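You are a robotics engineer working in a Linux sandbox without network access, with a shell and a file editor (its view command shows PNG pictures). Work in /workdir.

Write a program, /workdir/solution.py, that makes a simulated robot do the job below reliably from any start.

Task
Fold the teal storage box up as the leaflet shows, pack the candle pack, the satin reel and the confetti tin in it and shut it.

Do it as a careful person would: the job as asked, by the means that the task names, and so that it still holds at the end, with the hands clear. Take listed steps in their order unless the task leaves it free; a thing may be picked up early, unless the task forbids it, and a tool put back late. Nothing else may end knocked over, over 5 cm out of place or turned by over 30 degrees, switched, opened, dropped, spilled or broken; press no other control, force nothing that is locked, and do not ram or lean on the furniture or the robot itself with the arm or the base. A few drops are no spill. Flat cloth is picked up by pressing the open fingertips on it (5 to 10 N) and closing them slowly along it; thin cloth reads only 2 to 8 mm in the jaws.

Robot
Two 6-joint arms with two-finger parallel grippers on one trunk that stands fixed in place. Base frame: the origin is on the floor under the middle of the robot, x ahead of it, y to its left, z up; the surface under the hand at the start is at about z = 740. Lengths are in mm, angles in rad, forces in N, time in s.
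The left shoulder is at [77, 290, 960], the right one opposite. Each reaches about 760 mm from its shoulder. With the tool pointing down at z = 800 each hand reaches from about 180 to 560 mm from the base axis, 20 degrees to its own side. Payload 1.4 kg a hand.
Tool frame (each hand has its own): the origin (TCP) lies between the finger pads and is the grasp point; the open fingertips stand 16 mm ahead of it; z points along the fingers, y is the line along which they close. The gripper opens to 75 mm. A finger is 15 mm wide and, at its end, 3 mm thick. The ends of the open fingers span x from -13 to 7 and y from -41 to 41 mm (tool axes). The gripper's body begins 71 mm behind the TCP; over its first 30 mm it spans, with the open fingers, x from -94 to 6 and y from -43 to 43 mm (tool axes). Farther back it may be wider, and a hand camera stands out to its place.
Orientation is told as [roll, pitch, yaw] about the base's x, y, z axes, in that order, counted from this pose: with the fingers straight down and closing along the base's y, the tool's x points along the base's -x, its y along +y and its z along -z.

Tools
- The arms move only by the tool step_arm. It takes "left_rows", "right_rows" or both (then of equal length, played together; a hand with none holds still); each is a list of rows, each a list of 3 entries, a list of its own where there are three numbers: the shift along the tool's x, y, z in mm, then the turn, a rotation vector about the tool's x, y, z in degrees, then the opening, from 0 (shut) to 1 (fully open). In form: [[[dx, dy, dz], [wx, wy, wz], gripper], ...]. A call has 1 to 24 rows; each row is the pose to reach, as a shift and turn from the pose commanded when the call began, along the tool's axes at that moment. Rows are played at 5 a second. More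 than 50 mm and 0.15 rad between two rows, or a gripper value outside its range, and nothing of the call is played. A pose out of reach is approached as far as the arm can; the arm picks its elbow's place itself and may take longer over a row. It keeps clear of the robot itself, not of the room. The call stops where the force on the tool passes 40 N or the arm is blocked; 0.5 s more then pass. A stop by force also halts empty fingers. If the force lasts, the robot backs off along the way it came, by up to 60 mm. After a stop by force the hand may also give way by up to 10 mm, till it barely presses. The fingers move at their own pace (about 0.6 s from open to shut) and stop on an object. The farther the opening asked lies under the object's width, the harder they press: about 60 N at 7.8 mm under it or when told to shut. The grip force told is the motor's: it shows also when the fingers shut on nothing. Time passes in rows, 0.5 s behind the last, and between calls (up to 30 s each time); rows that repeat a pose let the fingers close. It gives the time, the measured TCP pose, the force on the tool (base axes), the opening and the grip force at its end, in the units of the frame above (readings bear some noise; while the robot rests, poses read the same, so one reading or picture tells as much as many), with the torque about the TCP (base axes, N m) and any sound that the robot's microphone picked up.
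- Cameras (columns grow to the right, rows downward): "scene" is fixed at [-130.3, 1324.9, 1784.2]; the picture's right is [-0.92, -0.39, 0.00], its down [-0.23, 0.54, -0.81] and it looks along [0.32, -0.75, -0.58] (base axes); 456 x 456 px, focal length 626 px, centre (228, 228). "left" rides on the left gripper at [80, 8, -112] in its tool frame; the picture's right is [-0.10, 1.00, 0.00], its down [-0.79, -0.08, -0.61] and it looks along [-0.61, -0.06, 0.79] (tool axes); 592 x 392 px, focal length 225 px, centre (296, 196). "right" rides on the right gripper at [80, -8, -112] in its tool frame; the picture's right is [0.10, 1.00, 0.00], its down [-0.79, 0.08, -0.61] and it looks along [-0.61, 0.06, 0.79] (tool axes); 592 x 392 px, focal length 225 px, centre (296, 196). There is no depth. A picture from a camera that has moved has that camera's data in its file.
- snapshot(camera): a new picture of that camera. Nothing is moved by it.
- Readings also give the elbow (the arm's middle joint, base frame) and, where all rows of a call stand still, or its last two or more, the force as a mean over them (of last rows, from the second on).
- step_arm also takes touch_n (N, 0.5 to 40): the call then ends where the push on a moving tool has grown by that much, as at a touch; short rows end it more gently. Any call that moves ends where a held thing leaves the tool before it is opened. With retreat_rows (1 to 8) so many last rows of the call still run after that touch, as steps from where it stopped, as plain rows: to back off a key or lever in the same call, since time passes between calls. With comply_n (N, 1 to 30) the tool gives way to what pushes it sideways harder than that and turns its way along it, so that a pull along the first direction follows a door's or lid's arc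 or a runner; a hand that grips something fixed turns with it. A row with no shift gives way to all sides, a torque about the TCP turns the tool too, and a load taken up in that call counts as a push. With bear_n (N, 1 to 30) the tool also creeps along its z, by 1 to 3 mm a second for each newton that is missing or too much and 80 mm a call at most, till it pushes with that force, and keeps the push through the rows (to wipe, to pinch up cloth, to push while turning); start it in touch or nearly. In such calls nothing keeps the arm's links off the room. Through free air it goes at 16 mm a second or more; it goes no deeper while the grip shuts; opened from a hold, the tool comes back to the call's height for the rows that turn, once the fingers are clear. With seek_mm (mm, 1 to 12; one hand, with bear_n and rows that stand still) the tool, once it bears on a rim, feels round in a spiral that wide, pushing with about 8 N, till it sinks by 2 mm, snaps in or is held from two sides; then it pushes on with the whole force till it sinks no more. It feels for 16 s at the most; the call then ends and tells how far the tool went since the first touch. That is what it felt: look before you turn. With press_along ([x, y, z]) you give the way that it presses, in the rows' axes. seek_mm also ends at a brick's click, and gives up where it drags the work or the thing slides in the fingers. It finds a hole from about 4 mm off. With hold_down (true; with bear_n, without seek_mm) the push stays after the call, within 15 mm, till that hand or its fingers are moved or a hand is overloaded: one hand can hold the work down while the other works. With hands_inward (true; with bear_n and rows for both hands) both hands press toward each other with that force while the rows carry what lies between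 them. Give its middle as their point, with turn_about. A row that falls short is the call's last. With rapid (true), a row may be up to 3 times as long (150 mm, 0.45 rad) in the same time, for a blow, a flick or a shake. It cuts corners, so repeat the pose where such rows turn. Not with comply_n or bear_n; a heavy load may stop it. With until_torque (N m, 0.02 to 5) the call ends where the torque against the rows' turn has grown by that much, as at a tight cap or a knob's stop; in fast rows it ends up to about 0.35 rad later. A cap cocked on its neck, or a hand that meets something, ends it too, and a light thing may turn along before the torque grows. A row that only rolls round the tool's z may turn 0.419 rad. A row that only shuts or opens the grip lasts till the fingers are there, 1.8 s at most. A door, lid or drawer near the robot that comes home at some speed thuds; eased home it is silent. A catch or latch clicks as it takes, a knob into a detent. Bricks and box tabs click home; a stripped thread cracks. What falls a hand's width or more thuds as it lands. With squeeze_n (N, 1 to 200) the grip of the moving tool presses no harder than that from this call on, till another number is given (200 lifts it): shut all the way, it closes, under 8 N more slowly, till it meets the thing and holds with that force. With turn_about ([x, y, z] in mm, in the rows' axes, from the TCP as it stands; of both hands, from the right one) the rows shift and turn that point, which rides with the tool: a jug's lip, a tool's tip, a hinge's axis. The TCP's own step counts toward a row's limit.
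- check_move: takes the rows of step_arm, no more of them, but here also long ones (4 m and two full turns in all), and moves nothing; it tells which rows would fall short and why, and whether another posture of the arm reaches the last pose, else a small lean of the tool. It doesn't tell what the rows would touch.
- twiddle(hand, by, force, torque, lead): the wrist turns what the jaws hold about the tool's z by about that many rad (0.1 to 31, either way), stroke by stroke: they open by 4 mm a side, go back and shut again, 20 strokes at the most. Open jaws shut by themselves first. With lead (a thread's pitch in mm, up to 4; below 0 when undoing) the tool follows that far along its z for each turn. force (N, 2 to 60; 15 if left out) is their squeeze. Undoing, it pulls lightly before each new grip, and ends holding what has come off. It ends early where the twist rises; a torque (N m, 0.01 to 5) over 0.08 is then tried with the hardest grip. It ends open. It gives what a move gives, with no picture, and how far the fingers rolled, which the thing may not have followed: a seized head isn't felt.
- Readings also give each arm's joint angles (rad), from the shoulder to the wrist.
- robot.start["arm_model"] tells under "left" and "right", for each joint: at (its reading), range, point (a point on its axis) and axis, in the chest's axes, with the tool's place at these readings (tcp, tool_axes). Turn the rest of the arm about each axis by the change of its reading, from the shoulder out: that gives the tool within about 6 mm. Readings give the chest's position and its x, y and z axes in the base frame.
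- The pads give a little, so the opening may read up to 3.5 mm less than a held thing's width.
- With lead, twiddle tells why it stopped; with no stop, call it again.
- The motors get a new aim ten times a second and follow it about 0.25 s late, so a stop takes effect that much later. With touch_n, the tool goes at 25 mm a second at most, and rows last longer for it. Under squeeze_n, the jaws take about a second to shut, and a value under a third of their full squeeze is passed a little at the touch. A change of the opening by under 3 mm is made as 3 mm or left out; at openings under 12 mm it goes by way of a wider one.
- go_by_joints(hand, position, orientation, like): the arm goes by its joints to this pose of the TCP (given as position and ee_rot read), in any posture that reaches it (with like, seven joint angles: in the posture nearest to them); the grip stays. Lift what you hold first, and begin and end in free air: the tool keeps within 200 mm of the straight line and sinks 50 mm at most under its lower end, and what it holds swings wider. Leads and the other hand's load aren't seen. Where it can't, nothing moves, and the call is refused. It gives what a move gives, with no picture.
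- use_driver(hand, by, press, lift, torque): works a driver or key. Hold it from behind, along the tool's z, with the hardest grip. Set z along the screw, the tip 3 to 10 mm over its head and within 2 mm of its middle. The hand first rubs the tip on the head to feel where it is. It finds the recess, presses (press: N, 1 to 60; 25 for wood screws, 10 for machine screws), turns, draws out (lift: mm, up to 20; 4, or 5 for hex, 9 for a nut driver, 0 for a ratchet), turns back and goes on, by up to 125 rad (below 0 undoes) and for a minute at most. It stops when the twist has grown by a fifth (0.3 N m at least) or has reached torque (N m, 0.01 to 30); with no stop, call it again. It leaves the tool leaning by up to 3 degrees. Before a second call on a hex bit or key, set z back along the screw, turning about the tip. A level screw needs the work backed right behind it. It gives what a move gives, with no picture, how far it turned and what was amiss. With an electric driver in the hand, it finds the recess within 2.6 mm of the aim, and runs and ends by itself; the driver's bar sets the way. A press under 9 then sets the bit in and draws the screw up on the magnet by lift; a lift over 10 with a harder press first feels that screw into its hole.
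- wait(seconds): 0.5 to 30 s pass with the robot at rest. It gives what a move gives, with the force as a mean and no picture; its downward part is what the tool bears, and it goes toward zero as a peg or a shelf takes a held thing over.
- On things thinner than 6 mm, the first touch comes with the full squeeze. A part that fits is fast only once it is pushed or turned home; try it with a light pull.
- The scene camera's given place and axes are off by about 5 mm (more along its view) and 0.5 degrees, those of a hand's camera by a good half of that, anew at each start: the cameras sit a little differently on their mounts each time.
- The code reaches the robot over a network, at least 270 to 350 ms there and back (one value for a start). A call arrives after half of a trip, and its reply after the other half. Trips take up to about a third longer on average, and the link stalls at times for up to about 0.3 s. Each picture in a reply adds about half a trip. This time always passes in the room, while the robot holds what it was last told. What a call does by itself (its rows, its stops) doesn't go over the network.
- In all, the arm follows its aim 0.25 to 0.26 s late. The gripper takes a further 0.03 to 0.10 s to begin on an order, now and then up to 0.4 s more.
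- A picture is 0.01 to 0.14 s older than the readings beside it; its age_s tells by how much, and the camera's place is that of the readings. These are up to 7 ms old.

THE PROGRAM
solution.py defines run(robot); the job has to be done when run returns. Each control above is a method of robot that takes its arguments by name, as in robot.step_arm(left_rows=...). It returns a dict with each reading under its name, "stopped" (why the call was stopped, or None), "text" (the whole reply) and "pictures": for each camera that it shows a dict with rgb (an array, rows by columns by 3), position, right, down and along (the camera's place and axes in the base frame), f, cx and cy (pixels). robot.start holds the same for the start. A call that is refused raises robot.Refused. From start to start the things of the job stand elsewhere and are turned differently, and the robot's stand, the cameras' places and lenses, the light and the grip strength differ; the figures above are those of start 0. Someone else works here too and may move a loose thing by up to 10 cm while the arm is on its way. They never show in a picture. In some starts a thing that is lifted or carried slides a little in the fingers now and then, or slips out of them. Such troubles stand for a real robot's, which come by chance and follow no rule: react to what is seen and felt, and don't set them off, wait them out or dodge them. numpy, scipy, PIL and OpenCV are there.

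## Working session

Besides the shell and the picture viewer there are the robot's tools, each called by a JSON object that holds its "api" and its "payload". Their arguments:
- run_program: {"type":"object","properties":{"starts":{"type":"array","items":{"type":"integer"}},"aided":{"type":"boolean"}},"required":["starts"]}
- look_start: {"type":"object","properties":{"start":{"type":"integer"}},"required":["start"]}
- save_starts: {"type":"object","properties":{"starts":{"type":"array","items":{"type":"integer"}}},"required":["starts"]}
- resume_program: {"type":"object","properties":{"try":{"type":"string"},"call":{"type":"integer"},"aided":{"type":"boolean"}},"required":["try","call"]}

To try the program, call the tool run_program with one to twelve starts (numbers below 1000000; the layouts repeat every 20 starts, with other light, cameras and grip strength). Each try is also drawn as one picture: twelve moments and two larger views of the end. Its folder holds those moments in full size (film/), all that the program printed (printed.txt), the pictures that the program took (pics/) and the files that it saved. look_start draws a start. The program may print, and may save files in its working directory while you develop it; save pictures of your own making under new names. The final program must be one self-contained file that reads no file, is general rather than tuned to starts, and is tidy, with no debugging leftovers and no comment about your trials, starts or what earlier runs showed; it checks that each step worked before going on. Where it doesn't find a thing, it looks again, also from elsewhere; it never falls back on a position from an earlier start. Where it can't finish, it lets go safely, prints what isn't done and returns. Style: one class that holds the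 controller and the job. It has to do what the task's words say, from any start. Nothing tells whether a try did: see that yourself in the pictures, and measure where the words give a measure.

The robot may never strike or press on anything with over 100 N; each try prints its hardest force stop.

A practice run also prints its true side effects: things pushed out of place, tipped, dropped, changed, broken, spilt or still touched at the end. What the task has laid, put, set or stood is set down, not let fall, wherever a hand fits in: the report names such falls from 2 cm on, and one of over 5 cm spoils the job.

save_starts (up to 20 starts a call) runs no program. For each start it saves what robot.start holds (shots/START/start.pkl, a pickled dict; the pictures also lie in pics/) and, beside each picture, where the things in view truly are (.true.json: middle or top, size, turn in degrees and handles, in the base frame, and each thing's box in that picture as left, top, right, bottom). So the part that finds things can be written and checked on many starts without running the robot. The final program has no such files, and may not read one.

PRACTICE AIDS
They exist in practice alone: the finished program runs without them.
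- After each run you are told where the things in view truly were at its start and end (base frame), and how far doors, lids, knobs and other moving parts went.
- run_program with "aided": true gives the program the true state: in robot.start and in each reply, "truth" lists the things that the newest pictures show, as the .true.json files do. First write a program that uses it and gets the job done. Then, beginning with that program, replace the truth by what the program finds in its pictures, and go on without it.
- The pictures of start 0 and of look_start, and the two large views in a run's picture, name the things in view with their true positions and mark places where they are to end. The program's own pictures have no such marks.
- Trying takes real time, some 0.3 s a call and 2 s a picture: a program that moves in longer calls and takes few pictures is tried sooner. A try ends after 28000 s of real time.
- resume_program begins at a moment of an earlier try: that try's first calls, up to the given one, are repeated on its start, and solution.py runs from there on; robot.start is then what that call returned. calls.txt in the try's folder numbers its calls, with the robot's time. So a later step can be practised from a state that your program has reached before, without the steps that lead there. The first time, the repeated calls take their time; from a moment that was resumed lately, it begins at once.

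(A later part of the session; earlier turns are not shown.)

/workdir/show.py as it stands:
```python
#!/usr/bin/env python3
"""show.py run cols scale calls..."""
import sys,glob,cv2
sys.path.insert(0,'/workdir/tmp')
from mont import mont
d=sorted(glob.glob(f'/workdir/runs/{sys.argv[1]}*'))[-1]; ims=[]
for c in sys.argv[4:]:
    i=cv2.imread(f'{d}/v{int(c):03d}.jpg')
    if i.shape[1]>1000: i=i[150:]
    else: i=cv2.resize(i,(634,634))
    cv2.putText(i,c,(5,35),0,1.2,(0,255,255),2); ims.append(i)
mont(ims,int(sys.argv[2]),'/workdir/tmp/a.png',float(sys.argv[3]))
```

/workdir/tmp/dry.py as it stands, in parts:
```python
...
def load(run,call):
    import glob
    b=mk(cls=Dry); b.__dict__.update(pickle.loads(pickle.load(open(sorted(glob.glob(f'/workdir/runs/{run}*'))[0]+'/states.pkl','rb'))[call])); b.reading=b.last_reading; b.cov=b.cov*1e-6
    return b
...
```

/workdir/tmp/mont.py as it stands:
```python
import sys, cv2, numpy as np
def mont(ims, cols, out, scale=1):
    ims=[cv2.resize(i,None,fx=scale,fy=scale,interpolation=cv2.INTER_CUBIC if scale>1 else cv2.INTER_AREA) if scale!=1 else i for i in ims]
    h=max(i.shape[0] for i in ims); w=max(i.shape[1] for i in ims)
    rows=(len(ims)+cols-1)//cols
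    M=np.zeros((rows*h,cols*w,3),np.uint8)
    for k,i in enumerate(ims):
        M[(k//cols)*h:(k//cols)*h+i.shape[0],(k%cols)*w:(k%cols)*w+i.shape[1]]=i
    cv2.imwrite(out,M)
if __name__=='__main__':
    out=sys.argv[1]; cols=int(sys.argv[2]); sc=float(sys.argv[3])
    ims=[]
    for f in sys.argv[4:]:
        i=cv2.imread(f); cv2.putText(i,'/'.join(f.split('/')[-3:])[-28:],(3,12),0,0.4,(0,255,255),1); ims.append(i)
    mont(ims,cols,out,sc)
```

```bash
cd /workdir && python3 - <<'E'
import pickle
S=pickle.load(open('runs/084_start2/states.pkl','rb')); print([l for l in pickle.loads(S[238])['last_reading']['text'].split('\n') if 'reach' in l])
E
for s in 3 4 6 8 9; do grep -A3 "STEP put the tuck" runs/084_start$s/log.txt | tail -2 | cut -c1-150; done; grep "crease_lid LOOK" runs/084_start5/log.txt | tail -2 | cut -c1-160
./B "
def astride(y, z, gap=64, force=(0, 0), roll=0.8):
    attitude = d.rot([roll, 0, 0]) @ d.grip((0, 0, 0), 180, 35)[:3, :3]
    return d.frame(attitude, (10, y, z + 3)) @ d.shift(y=-gap / 2), gap, np.r_[0, force]
def on_tuck(lid, degrees):
    return d.apply(d.panel_frames(d.folded({'lid': lid, 'tuck': degrees}))[d.index['tuck']], (0, 275, -1.4))[1:]
fence=d.grip((0, 61, 42), 40, 40, -15)
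lid, start = d.angle('lid'), d.angle('tuck')
d.log(d.est())
stages = [astride(*on_tuck(lid, start)), astride(*on_tuck(lid + 3, max(start, 72)), 64, (0.5, -2)),
          astride(*on_tuck(50, 92), 64, (2.3, -2)), astride(-41, 88, 64, (3.5, -1)), astride(-43, 80, 46, (2.8, -1.5))]
for st in stages:
    d.move(25, 0, left=(fence, 0, st[2] * (0, -0.8, 0)), right=st)
    d.peek('left','right','scene',tag=str(d.apply(d.where('right'),(0,d.gap_now('right')/2,0))))
" 084_start5 327
```

```text
['right hand out of reach, approached as far as the arm can: row 1 (row 1: the arm would meet the other arm; short by 9.0 mm and 0.035 rad)']
[298] tuck_in LOOK l90/115 r42/46 m19  box 396,52 y-89 (-4+2-0 y+0) B=88(T91) lid=41(T38)
[300]   tuck_in l -1,61,41 off -1,-0,-1 g0.0 | r 14,-47,80 off 4,3,-2 g46.2
[319] tuck_in LOOK l85/115 r52/73 m20  box 398,52 y-89 (+7+0-0 y-1) B=88(T91) lid=47(T44)
[321]   tuck_in l 0,60,42 off 1,-1,-0 g0.0 | r 14,-48,79 off 4,2,-3 g45.0
[304] tuck_in LOOK l54/76 r49/95 m24  box 405,56 y-93 (-5-1-0 y-0) B=89(T91)
[307]   tuck_in l -6,73,50 off -6,12,8 g0.0 | r 19,-53,73 off 9,-3,-9 g46.2
[365] tuck_in LOOK l85/104 r32/48 m20  box 404,50 y-90 (-10-1-0 y-0) B=88(T91)
[367]   tuck_in l 1,61,44 off 1,-0,2 g0.0 | r 12,-49,79 off 2,1,-3 g45.8
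[295] tuck_in LOOK l32/79 r37/80 m20  box 387,51 y-93 (+3+1-0 y-0) B=88(T91) lid=38(T34)
[297]   tuck_in l 0,60,40 off 0,-1,-2 g0.0 | r 14,-47,79 off 4,3,-3 g46.5
[310] crease_lid LOOK l120/202 r130/183 m14  box 414,159 y-90 (-7-1+1 y+0) B=88? tuck=95(T92)
[315] crease_lid LOOK l231/314 r96/136 m16  box 409,51 y-90 (-6+1-0 y+0) tuck=47
```

{"api": "resume_program", "payload": {"try": "084_start5", "call": 327, "aided": true}}

```text
start 5: the program ran to its end; ended at 648 s after 20 calls; force stops 0; side effects: box back is still touched; box lid is still touched; box flap is still touched; picture: runs/085_start5/film.png
truly, at the start (base frame, mm): teal storage box middle [395.0, 164.0, 741.0], turned -108.0 degrees; candle pack middle [535.0, -164.0, 753.0], turned -86.0 degrees; teal storage box inside top [399.0, 162.0, 743.0], turned -108.0 degrees; satin reel middle [440.0, -166.0, 754.0], turned -99.0 degrees; confetti tin middle [360.0, -169.0, 754.0], turned -79.0 degrees; teal storage box front wall middle [313.0, 191.0, 741.0], turned to 0.0 degrees (shut 90.0, open 0.0); teal storage box left front ear middle [350.0, 300.0, 741.0], turned to -0.0 degrees (shut 90.0, open 0.0); teal storage box right front ear middle [278.0, 82.0, 741.0], turned to -0.0 degrees (shut 90.0, open 0.0); teal storage box left outer wall middle [434.0, 281.0, 741.0], turned to -0.0 degrees (shut 90.0, open 0.0); teal storage box right outer wall middle [356.0, 46.0, 741.0], turned to -0.0 degrees (shut 90.0, open 0.0); teal storage box back wall middle [478.0, 136.0, 741.0], turned to -0.0 degrees (shut 90.0, open 0.0); teal storage box left wall top middle [445.0, 314.0, 741.0], turned to 0.0 degrees (shut 90.0, open 0.0); teal storage box right wall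 top middle [346.0, 14.0, 741.0], turned to 0.0 degrees (shut 90.0, open 0.0); teal storage box left back ear middle [513.0, 246.0, 741.0], turned to 0.0 degrees (shut 90.0, open 0.0); teal storage box right back ear middle [440.0, 28.0, 741.0], turned to 0.0 degrees (shut 90.0, open 0.0); teal storage box left inner wall middle [456.0, 345.0, 741.0], turned to 0.0 degrees (shut 90.0, open 0.0)
truly, at the end (base frame, mm): teal storage box middle [393.0, 51.0, 742.0], turned -90.0 degrees; candle pack middle [388.0, 81.0, 752.0], turned -89.0 degrees; teal storage box inside top [397.0, 51.0, 743.0], turned -90.0 degrees; satin reel middle [364.0, 14.0, 753.0], turned -99.0 degrees; teal storage box tuck flap middle [364.0, 51.0, 854.0], turned to 120.3 degrees (shut 90.0, open 0.0); teal storage box back wall middle [449.0, 51.0, 772.0], turned to 91.0 degrees (shut 90.0, open 0.0); teal storage box lid middle [409.0, 51.0, 841.0], turned to 43.9 degrees (shut 90.0, open 0.0); teal storage box right lid wing middle [393.0, -32.0, 826.0], turned to 87.8 degrees (shut 90.0, open 0.0); teal storage box front wall middle [336.0, 51.0, 772.0], turned to 89.5 degrees (shut 90.0, open 0.0); teal storage box right wall top middle [393.0, -39.0, 803.0], turned to 79.5 degrees (shut 90.0, open 0.0); teal storage box left inner wall middle [392.0, 138.0, 774.0], turned to 99.7 degrees (shut 90.0, open 0.0); teal storage box left lid wing middle [393.0, 134.0, 826.0], turned to 87.8 degrees (shut 90.0, open 0.0); teal storage box left wall top middle [392.0, 141.0, 803.0], turned to 79.5 degrees (shut 90.0, open 0.0); teal storage box left outer wall middle [392.0, 145.0, 772.0], turned to 89.6 degrees (shut 90.0, open 0.0); teal storage box right inner wall middle [393.0, -35.0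, 774.0], turned to 99.7 degrees (shut 90.0, open 0.0); teal storage box right front ear middle [362.0, -39.0, 771.0], turned to 89.5 degrees (shut 90.0, open 0.0)
truly, parts that move: teal storage box front wall turns from 90 (shut) to 0 (open) degrees: 0 at the start, 0 to 122 on the way, 89.5 at the end; teal storage box left front ear turns from 90 (shut) to 0 (open) degrees: -0 at the start, -0.4 to 160.4 on the way, 89.5 at the end; teal storage box right front ear turns from 90 (shut) to 0 (open) degrees: -0 at the start, -0 to 158.8 on the way, 89.5 at the end; teal storage box left outer wall turns from 90 (shut) to 0 (open) degrees: -0 at the start, -0 to 90.5 on the way, 89.6 at the end; teal storage box right outer wall turns from 90 (shut) to 0 (open) degrees: -0 at the start, -0 to 90.4 on the way, 89.6 at the end; teal storage box back wall turns from 90 (shut) to 0 (open) degrees: -0 at the start, -0 to 91.3 on the way, 91 at the end; teal storage box left wall top turns from 90 (shut) to 0 (open) degrees: 0 at the start, -0.1 to 97.3 on the way, 79.5 at the end; teal storage box right wall top turns from 90 (shut) to 0 (open) degrees: 0 at the start, -0.1 to 90.7 on the way, 79.5 at the end
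```

```bash
cd /workdir && ./L2 | grep -v experiment | cut -c1-190; ./show.py 085 3 0.5 $(ls runs/085*/v*.jpg | sed 's/.*v//; s/.jpg//' | awk 'NR%3==0')
```

```text
/workdir/runs/085_start5
[327] box 400,52,741 y-90 t0 B=88 F=89 Lw=87 Rw=88 lid=46 tuck=47
[331] [  9.  -63.5 146.9] box 393,52,741 y-90 t0 B=91 F=89 Lw=87 Rw=87 lid=42 tuck=48 | l -0,64,39 off -0,3,-3 g0.0 | r 9,-41,170 off -1,1,2 g65.0
[335] [ 11.3 -65.  115.8] box 393,52,741 y-90 t0 B=91 F=89 Lw=88 Rw=88 lid=50 tuck=69 | l 0,63,39 off 0,2,-3 g0.0 | r 11,-42,139 off 1,-1,-4 g65.0
[339] [ 12.1 -58.8  98.7] box 393,52,741 y-90 t0 B=91 F=89 Lw=88 Rw=88 lid=54 tuck=87 | l 0,62,40 off 0,1,-2 g0.0 | r 12,-36,122 off 2,-4,-6 g65.1
[343] [ 11.7 -43.5  87.4] box 393,51,741 y-90 t0 B=91 F=89 Lw=88 Rw=88 lid=50 tuck=114 | l -0,61,40 off -0,0,-2 g0.0 | r 12,-21,111 off 2,-2,-3 g65.3
[347] [ 12.2 -36.8  87.3] box 393,51,742 y-90 t0 B=91 F=89 Lw=87 Rw=87 lid=43 tuck=120 | l 0,61,40 off 0,0,-2 g0.0 | r 12,-20,105 off 2,7,6 g49.3
[347] end 645.7 cpu 2
```

View /workdir/tmp/a.png

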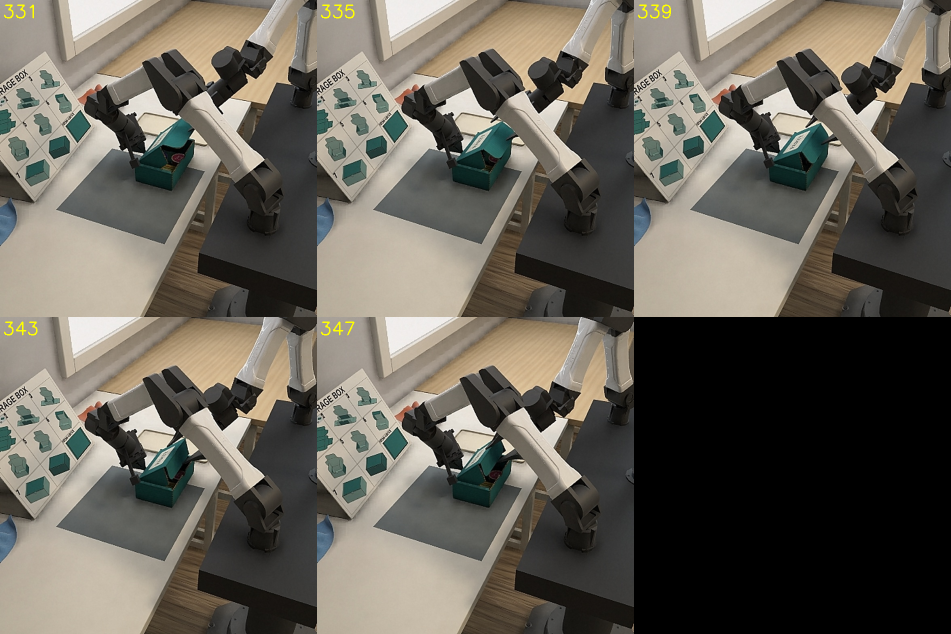

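```bash
cd /workdir; ls; wc -l parts/*.py; cat parts/00_head.py parts/10_geom.py parts/20_arm.py
```

```text
B
D
L
L2
S
build.py
dev
parts
parts_v1
pics
runs
shots
show.py
solution.py
start0
tmp
   77 parts/00_head.py
   45 parts/10_geom.py
  162 parts/20_arm.py
  100 parts/30_blank.py
  249 parts/40_see.py
   60 parts/45_lens.py
  115 parts/50_hold.py
   87 parts/60_walls.py
  174 parts/70_sides.py
  108 parts/80_goods.py
  104 parts/85_lid.py
   57 parts/90_job.py
 1338 total
"""Fold the teal mailer box, pack the three goods in it and shut it.

Lengths are in mm. A hand's pose is that of the point midway between its fingertips. The box frame has
its origin under the middle of the base, x to the right, y toward the lid and z up.
"""
import re
from contextlib import suppress
from functools import partial

import cv2
import numpy as np
from scipy.ndimage import binary_fill_holes
from scipy.optimize import least_squares
from scipy.spatial.transform import Rotation


class BoxPacker:
    """The controller and the job."""

    HANDS = ("left", "right")
    SIDE = {"left": -1, "right": 1}
    JOINTS = [0, 1, 3, 4, 5, 6]
    FINGERS_DOWN = np.diag([-1.0, 1.0, -1.0])
    TIP = 16.0
    FULL_GAP = 75.0
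    TABLE = 740.0
    CARD = 2.8
    FLOOR = 743.5
    # The front and the back wall are held just short of square, so that the side walls pass between them.
    UPRIGHT = 88.0
    # Torque of a crease (N mm) per mm of its length and degree that it would spring back.
    CREASE_STIFFNESS = 0.023
    # Cross-sections of a finger: place along it, reach of its sloping back, thickness.
    FINGER = ((0, -5, 1.8), (-29, -24, 6.8), (-68, -50, 24), (-82, -62, 25))
    # Stretches of a finger's outline as its camera sees it: ends, number of samples, outward side.
    FINGER_OUTLINE = (((6, 2.3, -4), (6.5, 6.3, -25), 8, (0, 1, 0)), ((6.5, 9.1, -34), (6.5, 20.1, -60), 8, (0, 1, 0)),
                      ((5.2, 0.3, -1.2), (5.2, 1.3, -1.2), 3, (0, 0, 1)), ((-10, 0, -8), (-32, 0, -39), 8, (0, -1, 0)))
    # How far friction lets each joint trail its command (rad).
    STICTION = (0.0035, 0.012, 0.007, 0.0075, 0.0075, 0.006)
    STIFFNESS = np.array([75, 75, 75, 11, 10, 10]) * 1000.0
    # Attitudes of the hand (see `grip`) at the start and at the end of folding each ear.
    EAR_ATTITUDES = {
        "right front ear": ((180, 44, 180), (180, 44, 180)), "right back ear": ((212, 50, 155), (212, 50, 155)),
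        "left front ear": ((15, 35, 25), (3, 37, 0)), "left back ear": ((85, 57, 10), (90, 53, 68))}
    # The coloured part of each good, its place in the box and how far the hand leans to put it there.
    GOODS = {
        "confetti tin": {"colour": (255, 0.3), "oblong": False, "half size": 24, "heights": (14, 20), "slot": (27, 33), "lean": 43},
        "satin reel": {"colour": (336, 0.3), "oblong": False, "half size": 20.5, "heights": (5, 20), "slot": (34, -28), "lean": 20},
        "candle pack": {"colour": (53, 0.4), "oblong": True, "half size": (25, 40), "heights": (0, 18), "slot": (-31, 0), "lean": 36}}
    COMPASS = np.array([(np.cos(a), np.sin(a)) for a in np.arange(32) * np.pi / 16])

    # The estimated state: per arm its mounting, joint zeros, camera mount and a local remainder,
    # then the pose of the box and its crease angles.
    ARM_STATE = {"left": slice(0, 24), "right": slice(24, 48)}
    BOX_STATE = slice(48, 54)
    CREASE_STATE = 53
    ARM_SIGMA = [10, 10, 6, .006, .015, .003, .015, .015, .015, .05, .05, .06,
                 3, 3, 4, .005, .005, .005, 1, 1, 1, .003, .003, .003]

    def __init__(self, robot):
        self.robot = robot
        self.troubles = (RuntimeError, robot.Refused)
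        self.reading = robot.start
        self.build_arms(robot.start)
        self.build_blank()
        self.state = np.zeros(self.CREASE_STATE + len(self.panels))
        self.cov = np.diag(np.square(self.ARM_SIGMA * 2 + [0] * (len(self.state) - 48))).astype(float)
        self.gap = {h: self.FULL_GAP for h in self.HANDS}
        self.commanded = {h: self.read_pose(h) for h in self.HANDS}
        self.aim = {h: self.joints(h) for h in self.HANDS}
        self.push = {h: np.zeros(3) for h in self.HANDS}
        self.drag = {h: np.zeros(6) for h in self.HANDS}
        self.seen_at = {h: self.joints(h) for h in self.HANDS}
        self.holding = {}
        self.views = []
        self.clicks = 0

    # ------------------------------------------------------------------ geometry

    @staticmethod
    def rot(vector):
        return cv2.Rodrigues(np.array(vector, float))[0]

    @staticmethod
    def rotvec(matrix):
        return Rotation.from_matrix(matrix[:3, :3]).as_rotvec()

    @staticmethod
    def frame(axes=np.eye(3), origin=(0, 0, 0)):
        pose = np.eye(4)
        pose[:3, :3], pose[:3, 3] = axes, origin
        return pose

    def inverse(self, pose):
        return self.frame(pose[:3, :3].T, -pose[:3, :3].T @ pose[:3, 3])

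    def about(self, vector, point):
        axes = self.rot(vector)
        return self.frame(axes, point - axes @ point)

    def shift(self, x=0.0, y=0.0, z=0.0):
        return self.frame(origin=(x, y, z))

    @staticmethod
    def apply(pose, points):
        return np.asarray(points, float) @ pose[:3, :3].T + pose[:3, 3]

    def twist(self, start, end):
        """Shift and turn, in the outer axes, that take one pose to another."""
        return np.r_[end[:3, 3] - start[:3, 3], self.rotvec(end[:3, :3] @ start[:3, :3].T)]

    def between(self, start, end, part):
        step = self.twist(start, end) * part
        return self.frame(self.rot(step[3:]) @ start[:3, :3], start[:3, 3] + step[:3])

    def grip(self, point, facing, lean=0.0, toward=None):
        """Hand pose at a point: the camera looks toward the compass angle `facing`, and the fingers
        are swung from straight down by `lean` toward the compass angle `toward` (degrees)."""
        way = np.radians(facing if toward is None else toward)
        swing = self.rot(np.radians(lean) * np.array([np.sin(way), -np.cos(way), 0]))
        return self.frame(swing @ self.rot([0, 0, np.radians(facing)]) @ self.FINGERS_DOWN, point)

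    # ------------------------------------------------------------------ arms

    def build_arms(self, start):
        self.chain, self.mount = {}, {}
        chest = self.frame(np.array(start["chest axes"]).T, start["chest position"])
        for hand in self.HANDS:
            model = start["arm_model"][hand]
            axes = np.array(model["axis"])[self.JOINTS] @ chest[:3, :3].T
            tool = Rotation.from_matrix(chest[:3, :3] @ np.array(model["tool_axes"]).T).as_matrix()
            self.chain[hand] = {
                "at": np.array(model["at"])[self.JOINTS],
                "range": np.array(model["range"])[self.JOINTS],
                "points": self.apply(chest, model["point"])[self.JOINTS],
                "axes": axes / np.linalg.norm(axes, axis=1, keepdims=True),
                "tip": self.frame(tool, self.apply(chest, model["tcp"])) @ self.shift(z=self.TIP)}
            self.mount[hand] = self.inverse(self.read_pose(hand)) @ self.told_camera(start["pictures"][hand])

    def read_pose(self, hand):
        axes = Rotation.from_euler("xyz", self.reading[hand + "_ee_rot"]).as_matrix() @ self.FINGERS_DOWN
        return self.frame(axes, self.reading[hand + "_position"]) @ self.shift(z=self.TIP)

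    def links(self, hand, joints):
        """The hand's pose as the motors tell it, and the points and axes of the joints."""
        chain, pose = self.chain[hand], np.eye(4)
        points, axes = np.empty((6, 3)), np.empty((6, 3))
        for i in range(6):
            points[i], axes[i] = self.apply(pose, chain["points"][i]), pose[:3, :3] @ chain["axes"][i]
            pose = pose @ self.about(chain["axes"][i] * (joints[i] - chain["at"][i]), chain["points"][i])
        return pose @ chain["tip"], points, axes

    def solve_joints(self, hand, goal, joints, margin=0.0):
        """Joint angles for a pose as the motors tell it, and how far they miss it."""
        weights = np.array([1, 1, 1, 200, 200, 200.0])
        low, high = self.chain[hand]["range"].T
        for _ in range(25):
            pose, points, axes = self.links(hand, joints)
            error = self.twist(pose, goal) * weights
            if np.linalg.norm(error) < 0.05:
                break
            jac = np.vstack([np.cross(axes, pose[:3, 3] - points).T, axes.T]) * weights[:, None]
            step = np.linalg.solve(jac.T @ jac + 20 * np.eye(6), jac.T @ error)
            joints = np.clip(joints + step * min(1, 0.5 / np.abs(step).max()), low + margin, high - margin)
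        return joints, np.linalg.norm(error)

    def joints(self, hand):
        told = np.array(self.reading[hand + "_joint angles"])[self.JOINTS]
        return self.solve_joints(hand, self.read_pose(hand), told)[0]

    def true_pose(self, hand, joints, errors=None):
        """Where the hand truly is at these joint readings, by the arm's estimated errors."""
        errors = self.state[self.ARM_STATE[hand]] if errors is None else errors
        pose = self.about(errors[3:6], self.chain[hand]["points"][0]) @ self.links(hand, joints + errors[6:12])[0]
        return self.frame(self.rot(errors[21:24]) @ pose[:3, :3], pose[:3, 3] + errors[:3] + errors[18:21])

    def reach(self, hand, pose, joints=None):
        """Joint readings that truly put the hand at a pose of the box frame, and the miss."""
        errors, pose = self.state[self.ARM_STATE[hand]], self.box() @ pose
        pose = self.frame(self.rot(-errors[21:24]) @ pose[:3, :3], pose[:3, 3] - errors[:3] - errors[18:21])
        pose = self.about(-errors[3:6], self.chain[hand]["points"][0]) @ pose
        joints = self.aim[hand] if joints is None else joints
        joints, miss = self.solve_joints(hand, pose, joints + errors[6:12], margin=-0.15)
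        low, high = self.chain[hand]["range"].T
        allowed = np.clip(joints - errors[6:12], low + 0.03, high - 0.03)
        return allowed, miss + 200 * np.abs(allowed + errors[6:12] - joints).sum()

    def where(self, hand):
        """The hand's present pose in the box frame."""
        return self.inverse(self.box()) @ self.true_pose(hand, self.joints(hand))

    def aimed(self, hand):
        """The pose in the box frame that the hand was last sent to."""
        return self.inverse(self.box()) @ self.true_pose(hand, self.aim[hand])

    def yielding(self, hand, joints, force):
        """How far the joints give way when the fingertips push with a force of the box frame."""
        pose, points, axes = self.links(hand, joints)
        return np.cross(axes, pose[:3, 3] - points) @ (self.box()[:3, :3] @ force) / self.STIFFNESS

    def play(self, tracks, nudge=0.0, **options):
        """Play lists of (joint angles, finger gap, force), leading each joint by its friction and load."""
        orders = []
        for row in zip(*tracks.values()):
            order = {}
            for hand, (joints, gap, force) in zip(tracks, row):
                self.drag[hand] = np.clip(self.drag[hand] + (joints - self.aim[hand]) / 0.002, -1, 1)
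                self.aim[hand], self.gap[hand], self.push[hand] = joints, gap, force
                lead = self.drag[hand] * self.STICTION + nudge + self.yielding(hand, joints, force)
                order[hand] = (self.links(hand, joints + lead)[0], gap)
            orders.append(order)
        while orders:
            orders = orders[self.step(orders[:24], options):]

    def step(self, orders, options):
        """One call of step_arm through commanded poses and gaps; gives how many of them are done."""
        to_tcp, rows, owners = self.shift(z=-self.TIP), {hand + "_rows": [] for hand in orders[0]}, []
        origins = {hand: self.inverse(self.commanded[hand] @ to_tcp) for hand in orders[0]}
        for number, order in enumerate(orders, 1):
            steps = [np.linalg.norm(self.twist(self.commanded[h], order[h][0]).reshape(2, 3), axis=1) for h in order]
            count = int(np.max(np.divide(steps, (46, 0.145)))) + 1
            if len(owners) + count > 24:
                break
            owners += [number] * count
            for hand, (pose, gap) in order.items():
                for part in np.arange(1, count + 1) / count:
                    row = origins[hand] @ self.between(self.commanded[hand], pose, part) @ to_tcp
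                    rows[hand + "_rows"].append([row[:3, 3].tolist(), np.degrees(self.rotvec(row)).tolist(),
                                                 float(np.clip(gap / self.FULL_GAP, 0, 1))])
                self.commanded[hand] = pose
        self.reading = self.robot.step_arm(**rows, **options)
        self.clicks += "".join(re.findall(r"heard: (.*)", self.reading["text"])).count("click")
        trouble = self.reading["stopped"] or ("out of reach" in self.reading["text"] and "out of reach")
        if not trouble:
            return owners[-1]
        self.commanded.update({hand: self.read_pose(hand) for hand in origins})
        if "left the tool" in trouble:
            row = re.search(r"row (\d+)", trouble)
            return owners[min(int(row[1]), len(owners)) - 1 if row else -1] - 1
        for hand in origins:
            self.aim[hand], self.push[hand] = self.joints(hand), np.zeros(3)
        raise RuntimeError(f"a move fell short: {trouble}")

    def move(self, speed=60.0, dwell=0, options=None, **paths):
        """Lead one or both hands through poses of the box frame; a finger gap and a force may go with each."""
        paths = {h: p if isinstance(p, list) else [p] for h, p in paths.items()}
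        last = {h: (self.aimed(h), self.gap[h], self.push[h], self.aim[h]) for h in paths}
        tracks = {h: [] for h in paths}
        for leg in zip(*paths.values()):
            goals, count = {}, 1
            for hand, goal in zip(paths, leg):
                goal = goal if isinstance(goal, tuple) else (goal,)
                pose, gap, force = goals[hand] = goal + (None, last[hand][1], np.zeros(3))[len(goal):]
                step, strain = self.twist(last[hand][0], pose), np.linalg.norm((force - last[hand][2]) * (1, 1, 0.3))
                length = max(np.linalg.norm(step[:3]) + 3 * strain, abs(gap - last[hand][1]) / 2)
                turn = np.linalg.norm(step[3:]) + 0.02 * strain
                count = max(count, int(np.ceil(max(5 * length / speed, turn / min(0.11, speed / 500)))))
            for hand, (pose, gap, force) in goals.items():
                start, start_gap, start_force, joints = last[hand]
                for part in np.arange(1, count + 1) / count:
                    joints, miss = self.reach(hand, self.between(start, pose, part), joints)
                    if miss > 3:
                        raise RuntimeError(f"the {hand} hand cannot reach {pose[:3, 3].round()}")
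                    tracks[hand].append((joints, start_gap + part * (gap - start_gap), start_force + part * (force - start_force)))
                last[hand] = (pose, gap, np.array(force, float), joints)
        self.play({h: t + t[-1:] * dwell for h, t in tracks.items()}, **(options or {}))

    def creep(self, hand, point, reach=32.0):
        """Bring a hand to a point against friction, by aiming farther and farther beyond it."""
        for _ in range(8):
            rest = point - self.where(hand)[:3, 3]
            aim = self.shift(*rest) @ self.aimed(hand)
            if abs(rest[2]) < 0.7 or np.linalg.norm(aim[:3, 3] - point) > reach:
                return
            self.move(30, **{hand: aim})

    def settle(self, hand, tolerance=1.3, tries=3):
        """Nudge the joints that friction has left off their aim."""
        for _ in range(tries):
            if np.linalg.norm(self.twist(self.where(hand), self.aimed(hand))[:3]) < tolerance:
                return
            short = self.aim[hand] - self.joints(hand)
            self.drag[hand] = np.where(np.abs(short) > 0.003, np.sign(short), self.drag[hand])
            self.play({hand: [(self.aim[hand], self.gap[hand], self.push[hand])]}, 0.5 * short)
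```

```bash
cd /workdir; cat parts/50_hold.py parts/60_walls.py
```

```text
    # ------------------------------------------------------------------ handling card

    @staticmethod
    def sprung(degrees):
        """The angle that a crease springs back to from the farthest it was folded."""
        return max(0.0, 0.6 * degrees - 8, degrees - 60.5)

    def folded(self, angles):
        """The present state with some creases at other angles."""
        state = self.state.copy()
        for name, degrees in angles.items():
            state[self.CREASE_STATE + self.index[name]] = np.radians(degrees)
        return state

    def swing(self, name, degrees):
        """The move that folds a panel by so much more about its crease."""
        i = self.index[name]
        frame = self.panel_frames()[i]
        return self.about(frame[:3, :3] @ self.hinge_axes[i] * np.radians(degrees), self.apply(frame, self.hinge_points[i]))

    def place(self, x, y, yaw=-90.0, height=0.0, tilt=0.0, roll=0.0):
        """A state of the box: over the table by a height, its front raised by a tilt and its right side by a roll."""
        lean = self.rot([0, 0, np.radians(yaw)]) @ np.radians([-tilt, -roll, 0])
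        return np.array([x, y, self.TABLE + height, lean[0], lean[1], np.radians(yaw)])

    def askew(self):
        """By how many degrees the box is turned from lying square to the robot."""
        return np.degrees(self.state[self.BOX_STATE][5]) + 90

    def lies_flat(self):
        """Take it that the box lies on the table."""
        level = self.BOX_STATE.start + np.arange(2, 5)
        self.state[level], self.cov[level], self.cov[:, level] = (self.TABLE, 0, 0), 0, 0

    def reachable(self, hand, pose):
        return self.reach(hand, pose)[1] < 1

    def gap_now(self, hand):
        return self.reading[hand + "_finger_gap"]

    def pause(self, hand, rows=2):
        self.play({hand: [(self.aim[hand], self.gap[hand], self.push[hand])] * rows})

    def await_jaws(self, hand):
        """Wait until the fingers have come to rest; gives their gap."""
        for _ in range(8):
            before = self.gap_now(hand)
            self.pause(hand)
            if abs(self.gap_now(hand) - before) < 0.5:
                break
        return self.gap_now(hand)

    def holds_card(self, hand):
        return 0.8 < self.gap_now(hand) < 11

    def on_panel(self, hand, joints, state):
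        """The pose of a hand as seen from the panel that it holds."""
        panel = self.box(state) @ self.panel_frames(state)[self.index[self.holding[hand]]]
        return self.inverse(panel) @ self.true_pose(hand, joints, state[self.ARM_STATE[hand]])

    def feel(self, hand, held=None):
        """Correct the estimate by a held panel: it lies in the plane of the pads, and stays where it was gripped."""
        joints = self.joints(hand)

        def misfit(state):
            pose = self.on_panel(hand, joints, state)
            slip = [] if held is None else self.twist(held, pose)[[0, 1, 5]] / (2, 2, 0.03)
            return np.r_[pose[2, [0, 2, 3]] / (0.025, 0.04, 1.5), slip]

        error = misfit(self.state)
        jac = np.array([misfit(self.state + step) - error for step in np.eye(len(self.state)) * 1e-4]).T / 1e-4
        gain = self.cov @ jac.T @ np.linalg.inv(jac @ self.cov @ jac.T + np.eye(len(error)))
        self.state, self.cov = self.state - gain @ error, self.cov - gain @ jac @ self.cov

    def grasp(self, hand, name, degrees):
        """Make sure that the shut fingers hold a panel, which then stands at about this angle."""
        self.await_jaws(hand)
        if not self.holds_card(hand):
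            raise RuntimeError(f"the {hand} hand missed the {name} panel")
        self.holding[hand] = name
        self.expect(name, degrees, 6)
        self.disturb(8)
        self.feel(hand)

    def reshape(self, place=None, angles=None, press=None):
        """With the hands that hold panels, bring the box to a place and creases to angles; each may press down."""
        start, goal = self.state.copy(), self.folded(angles or {})
        goal[self.BOX_STATE] = start[self.BOX_STATE] if place is None else place
        states = np.linspace(start, goal, int(np.abs(goal - start)[self.CREASE_STATE:].max() / 0.2) + 2)[1:]
        held = {hand: self.on_panel(hand, self.joints(hand), start) for hand in self.holding}
        self.move(60, 1, **{hand: [(self.inverse(self.box()) @ self.box(state) @ self.panel_frames(state)[self.index[name]] @ held[hand],
                                    0, np.array([0, 0, -(press or {}).get(hand, 0.0)])) for state in states]
                            for hand, name in self.holding.items()})
        self.state = goal
        for name in self.holding.values():
            self.expect(name, self.angle(name), 5)
        self.disturb(8, 8)
        if goal[self.BOX_STATE][2] == self.TABLE:
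            self.lies_flat()
        for hand, name in self.holding.items():
            if not self.holds_card(hand):
                raise RuntimeError(f"the {name} panel slipped from the {hand} hand")
            self.feel(hand, held[hand])

    def let_go(self, hand, gap=40.0, back=45.0):
        pose = self.where(hand)
        self.holding.pop(hand, None)
        self.move(80, 0, {"squeeze_n": 200}, **{hand: [(pose, gap), pose, pose @ self.shift(z=-back)]})

    def home(self, *hands):
        """Take hands to where they overlook the box, each from its own side."""
        room, y = self.inverse(self.box()), np.clip(self.box()[1, 3], 20, 165)
        spots = {"left": self.grip((365, y + 240, 875), -70, 14), "right": self.grip((370, y - 275, 870), 82, 25)}
        self.move(170, 1, **{hand: (room @ spots[hand], self.FULL_GAP) for hand in hands})

    # ------------------------------------------------------------------ front and back wall

    def pinch_front(self):
        """With one fingertip on the base and the other at the front wall's edge, squeeze and tilt the hand.

        A nearly flat wall rides up with the hand and keeps part of that; a steeper one folds up between the fingers.
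        """
        def rolled(degrees, gap, z=1.5):
            return self.grip((-55, inner, z), 0, -degrees, 90) @ self.shift(y=-gap / 2)

        start, press = self.angle("front"), np.array([0, 0, -16.5])
        inner = min(14 - 61 * np.cos(np.radians(start)), -42)
        self.move(120, left=[(rolled(-2.5, 75, z), 75) for z in (70, 24 + 0.7 * start)])
        self.look("left")
        self.move(30, left=[rolled(-2.5, 75, -1), (rolled(-2.5, 75, 0), 75, 0.6 * press)])
        self.move(30, 3, left=(rolled(-2.5, 69, 0), 66, 0.6 * press))
        self.move(60, 3, {"squeeze_n": 11}, left=(rolled(-2.5, 66, 0), 48 if start < 15 else 0, press))
        gap = self.gap_now("left")
        inner, gap = self.where("left")[1, 3] + gap / 2, gap if start < 22 else min(gap, 30)
        roll = max([10] + [a for a in range(12, 46 if start < 15 else 38, 2) if self.reachable("left", rolled(a + 2, gap))])
        self.move(45, 15, left=[(rolled(a, gap), self.gap["left"], press) for a in np.linspace(0, roll, 4)[1:]])
        held = self.gap_now("left")
        self.move(50, 0, {"squeeze_n": 200}, left=[(rolled(roll, held + 10, 10), held + 10),
                                                    (rolled(0.6 * roll, 60, 16), 75), rolled(0, 60, 75)])
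        self.expect("front", 66 if self.holds_card("left") else max(start, self.sprung(start + roll) if held > 50 else 8), 8)
        self.disturb(6)
        self.look("left", "right", creases=["front"])

    def front_grip(self, degrees, lean):
        """Pose in which the left hand holds the front wall flat between the pads when it stands at an angle."""
        return self.swing("front", degrees - 90) @ self.grip((-45, -56.5, 36.4), 0, lean)

    def take_front(self, lean):
        degrees = max(self.angle("front"), 68)
        held = self.front_grip(degrees, lean)
        around = self.frame(held[:3, :3], self.front_grip(self.angle("front"), lean)[:3, 3])
        self.move(140, left=(self.shift(0, -22, 40) @ around, 44))
        self.look("left")
        self.move(50, 3, left=[around, (held, 0)])
        self.grasp("left", "front", degrees)

    def hold_front(self):
        """Have the left hand hold the front wall upright, leaning out of the way, with the box square on the table."""
        if "left" not in self.holding:
            if not self.reachable("left", self.shift(0, -22, 40) @ self.front_grip(68, 40)):
                self.take_front(5)
                self.reshape(self.place(385, 160))
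                self.let_go("left", 44, 25)
            self.take_front(35)
        self.reshape(self.place(385, 160), {"front": self.UPRIGHT}, {"left": 2})
        self.look("left", "right")

    def raise_front(self):
        for _ in range(8):
            if self.angle("front") > 50:
                return
            self.pinch_front()
        raise RuntimeError("the front wall does not come up")

    def raise_back(self):
        """With the blank held up by its front wall, take the back wall by its right ear and fold it well over."""
        self.hold_front()
        self.reshape(self.place(370, 160, -100, 88, 8), {"front": 55})
        self.look("left", "right")
        start = max(self.angle("back"), 38)
        held = self.swing("back", start - 90) @ self.grip((124, 56.5, 30), 180, 68)
        around = self.frame(held[:3, :3], self.apply(self.swing("back", self.angle("back") - start), held[:3, 3]))
        self.move(140, right=[(self.shift(110, 0, 50) @ around, 44), self.shift(45, 10) @ around])
        self.look("right")
        self.move(50, 3, right=[around, (around, 32), (held, 0)])
        self.disturb(0, 4)
        self.grasp("right", "back", start - 2)
        self.look("left", "right")
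        self.reshape(self.place(375, 160, -95, 80, 14), {"back": 90}, {"left": -1.5, "right": 1.5})
        self.look("left", "right")
        self.reshape(self.place(385, 160, -88, 85, 18), {"back": 149, "front": 49}, {"left": -2, "right": 2})
        self.pause("right", 36)
        self.reshape(self.place(385, 160, -90, 18, 0, 12), {"back": 86, "front": 67})
        self.look("left", "right")
        self.let_go("right")
        self.reshape(self.place(385, 160), {"front": 85})
        self.home("right")
        self.expect("back", 76, 8)
        self.look("left", "right")
        if self.angle("back") < 68:
            raise RuntimeError("the back wall sprang back too far")
```

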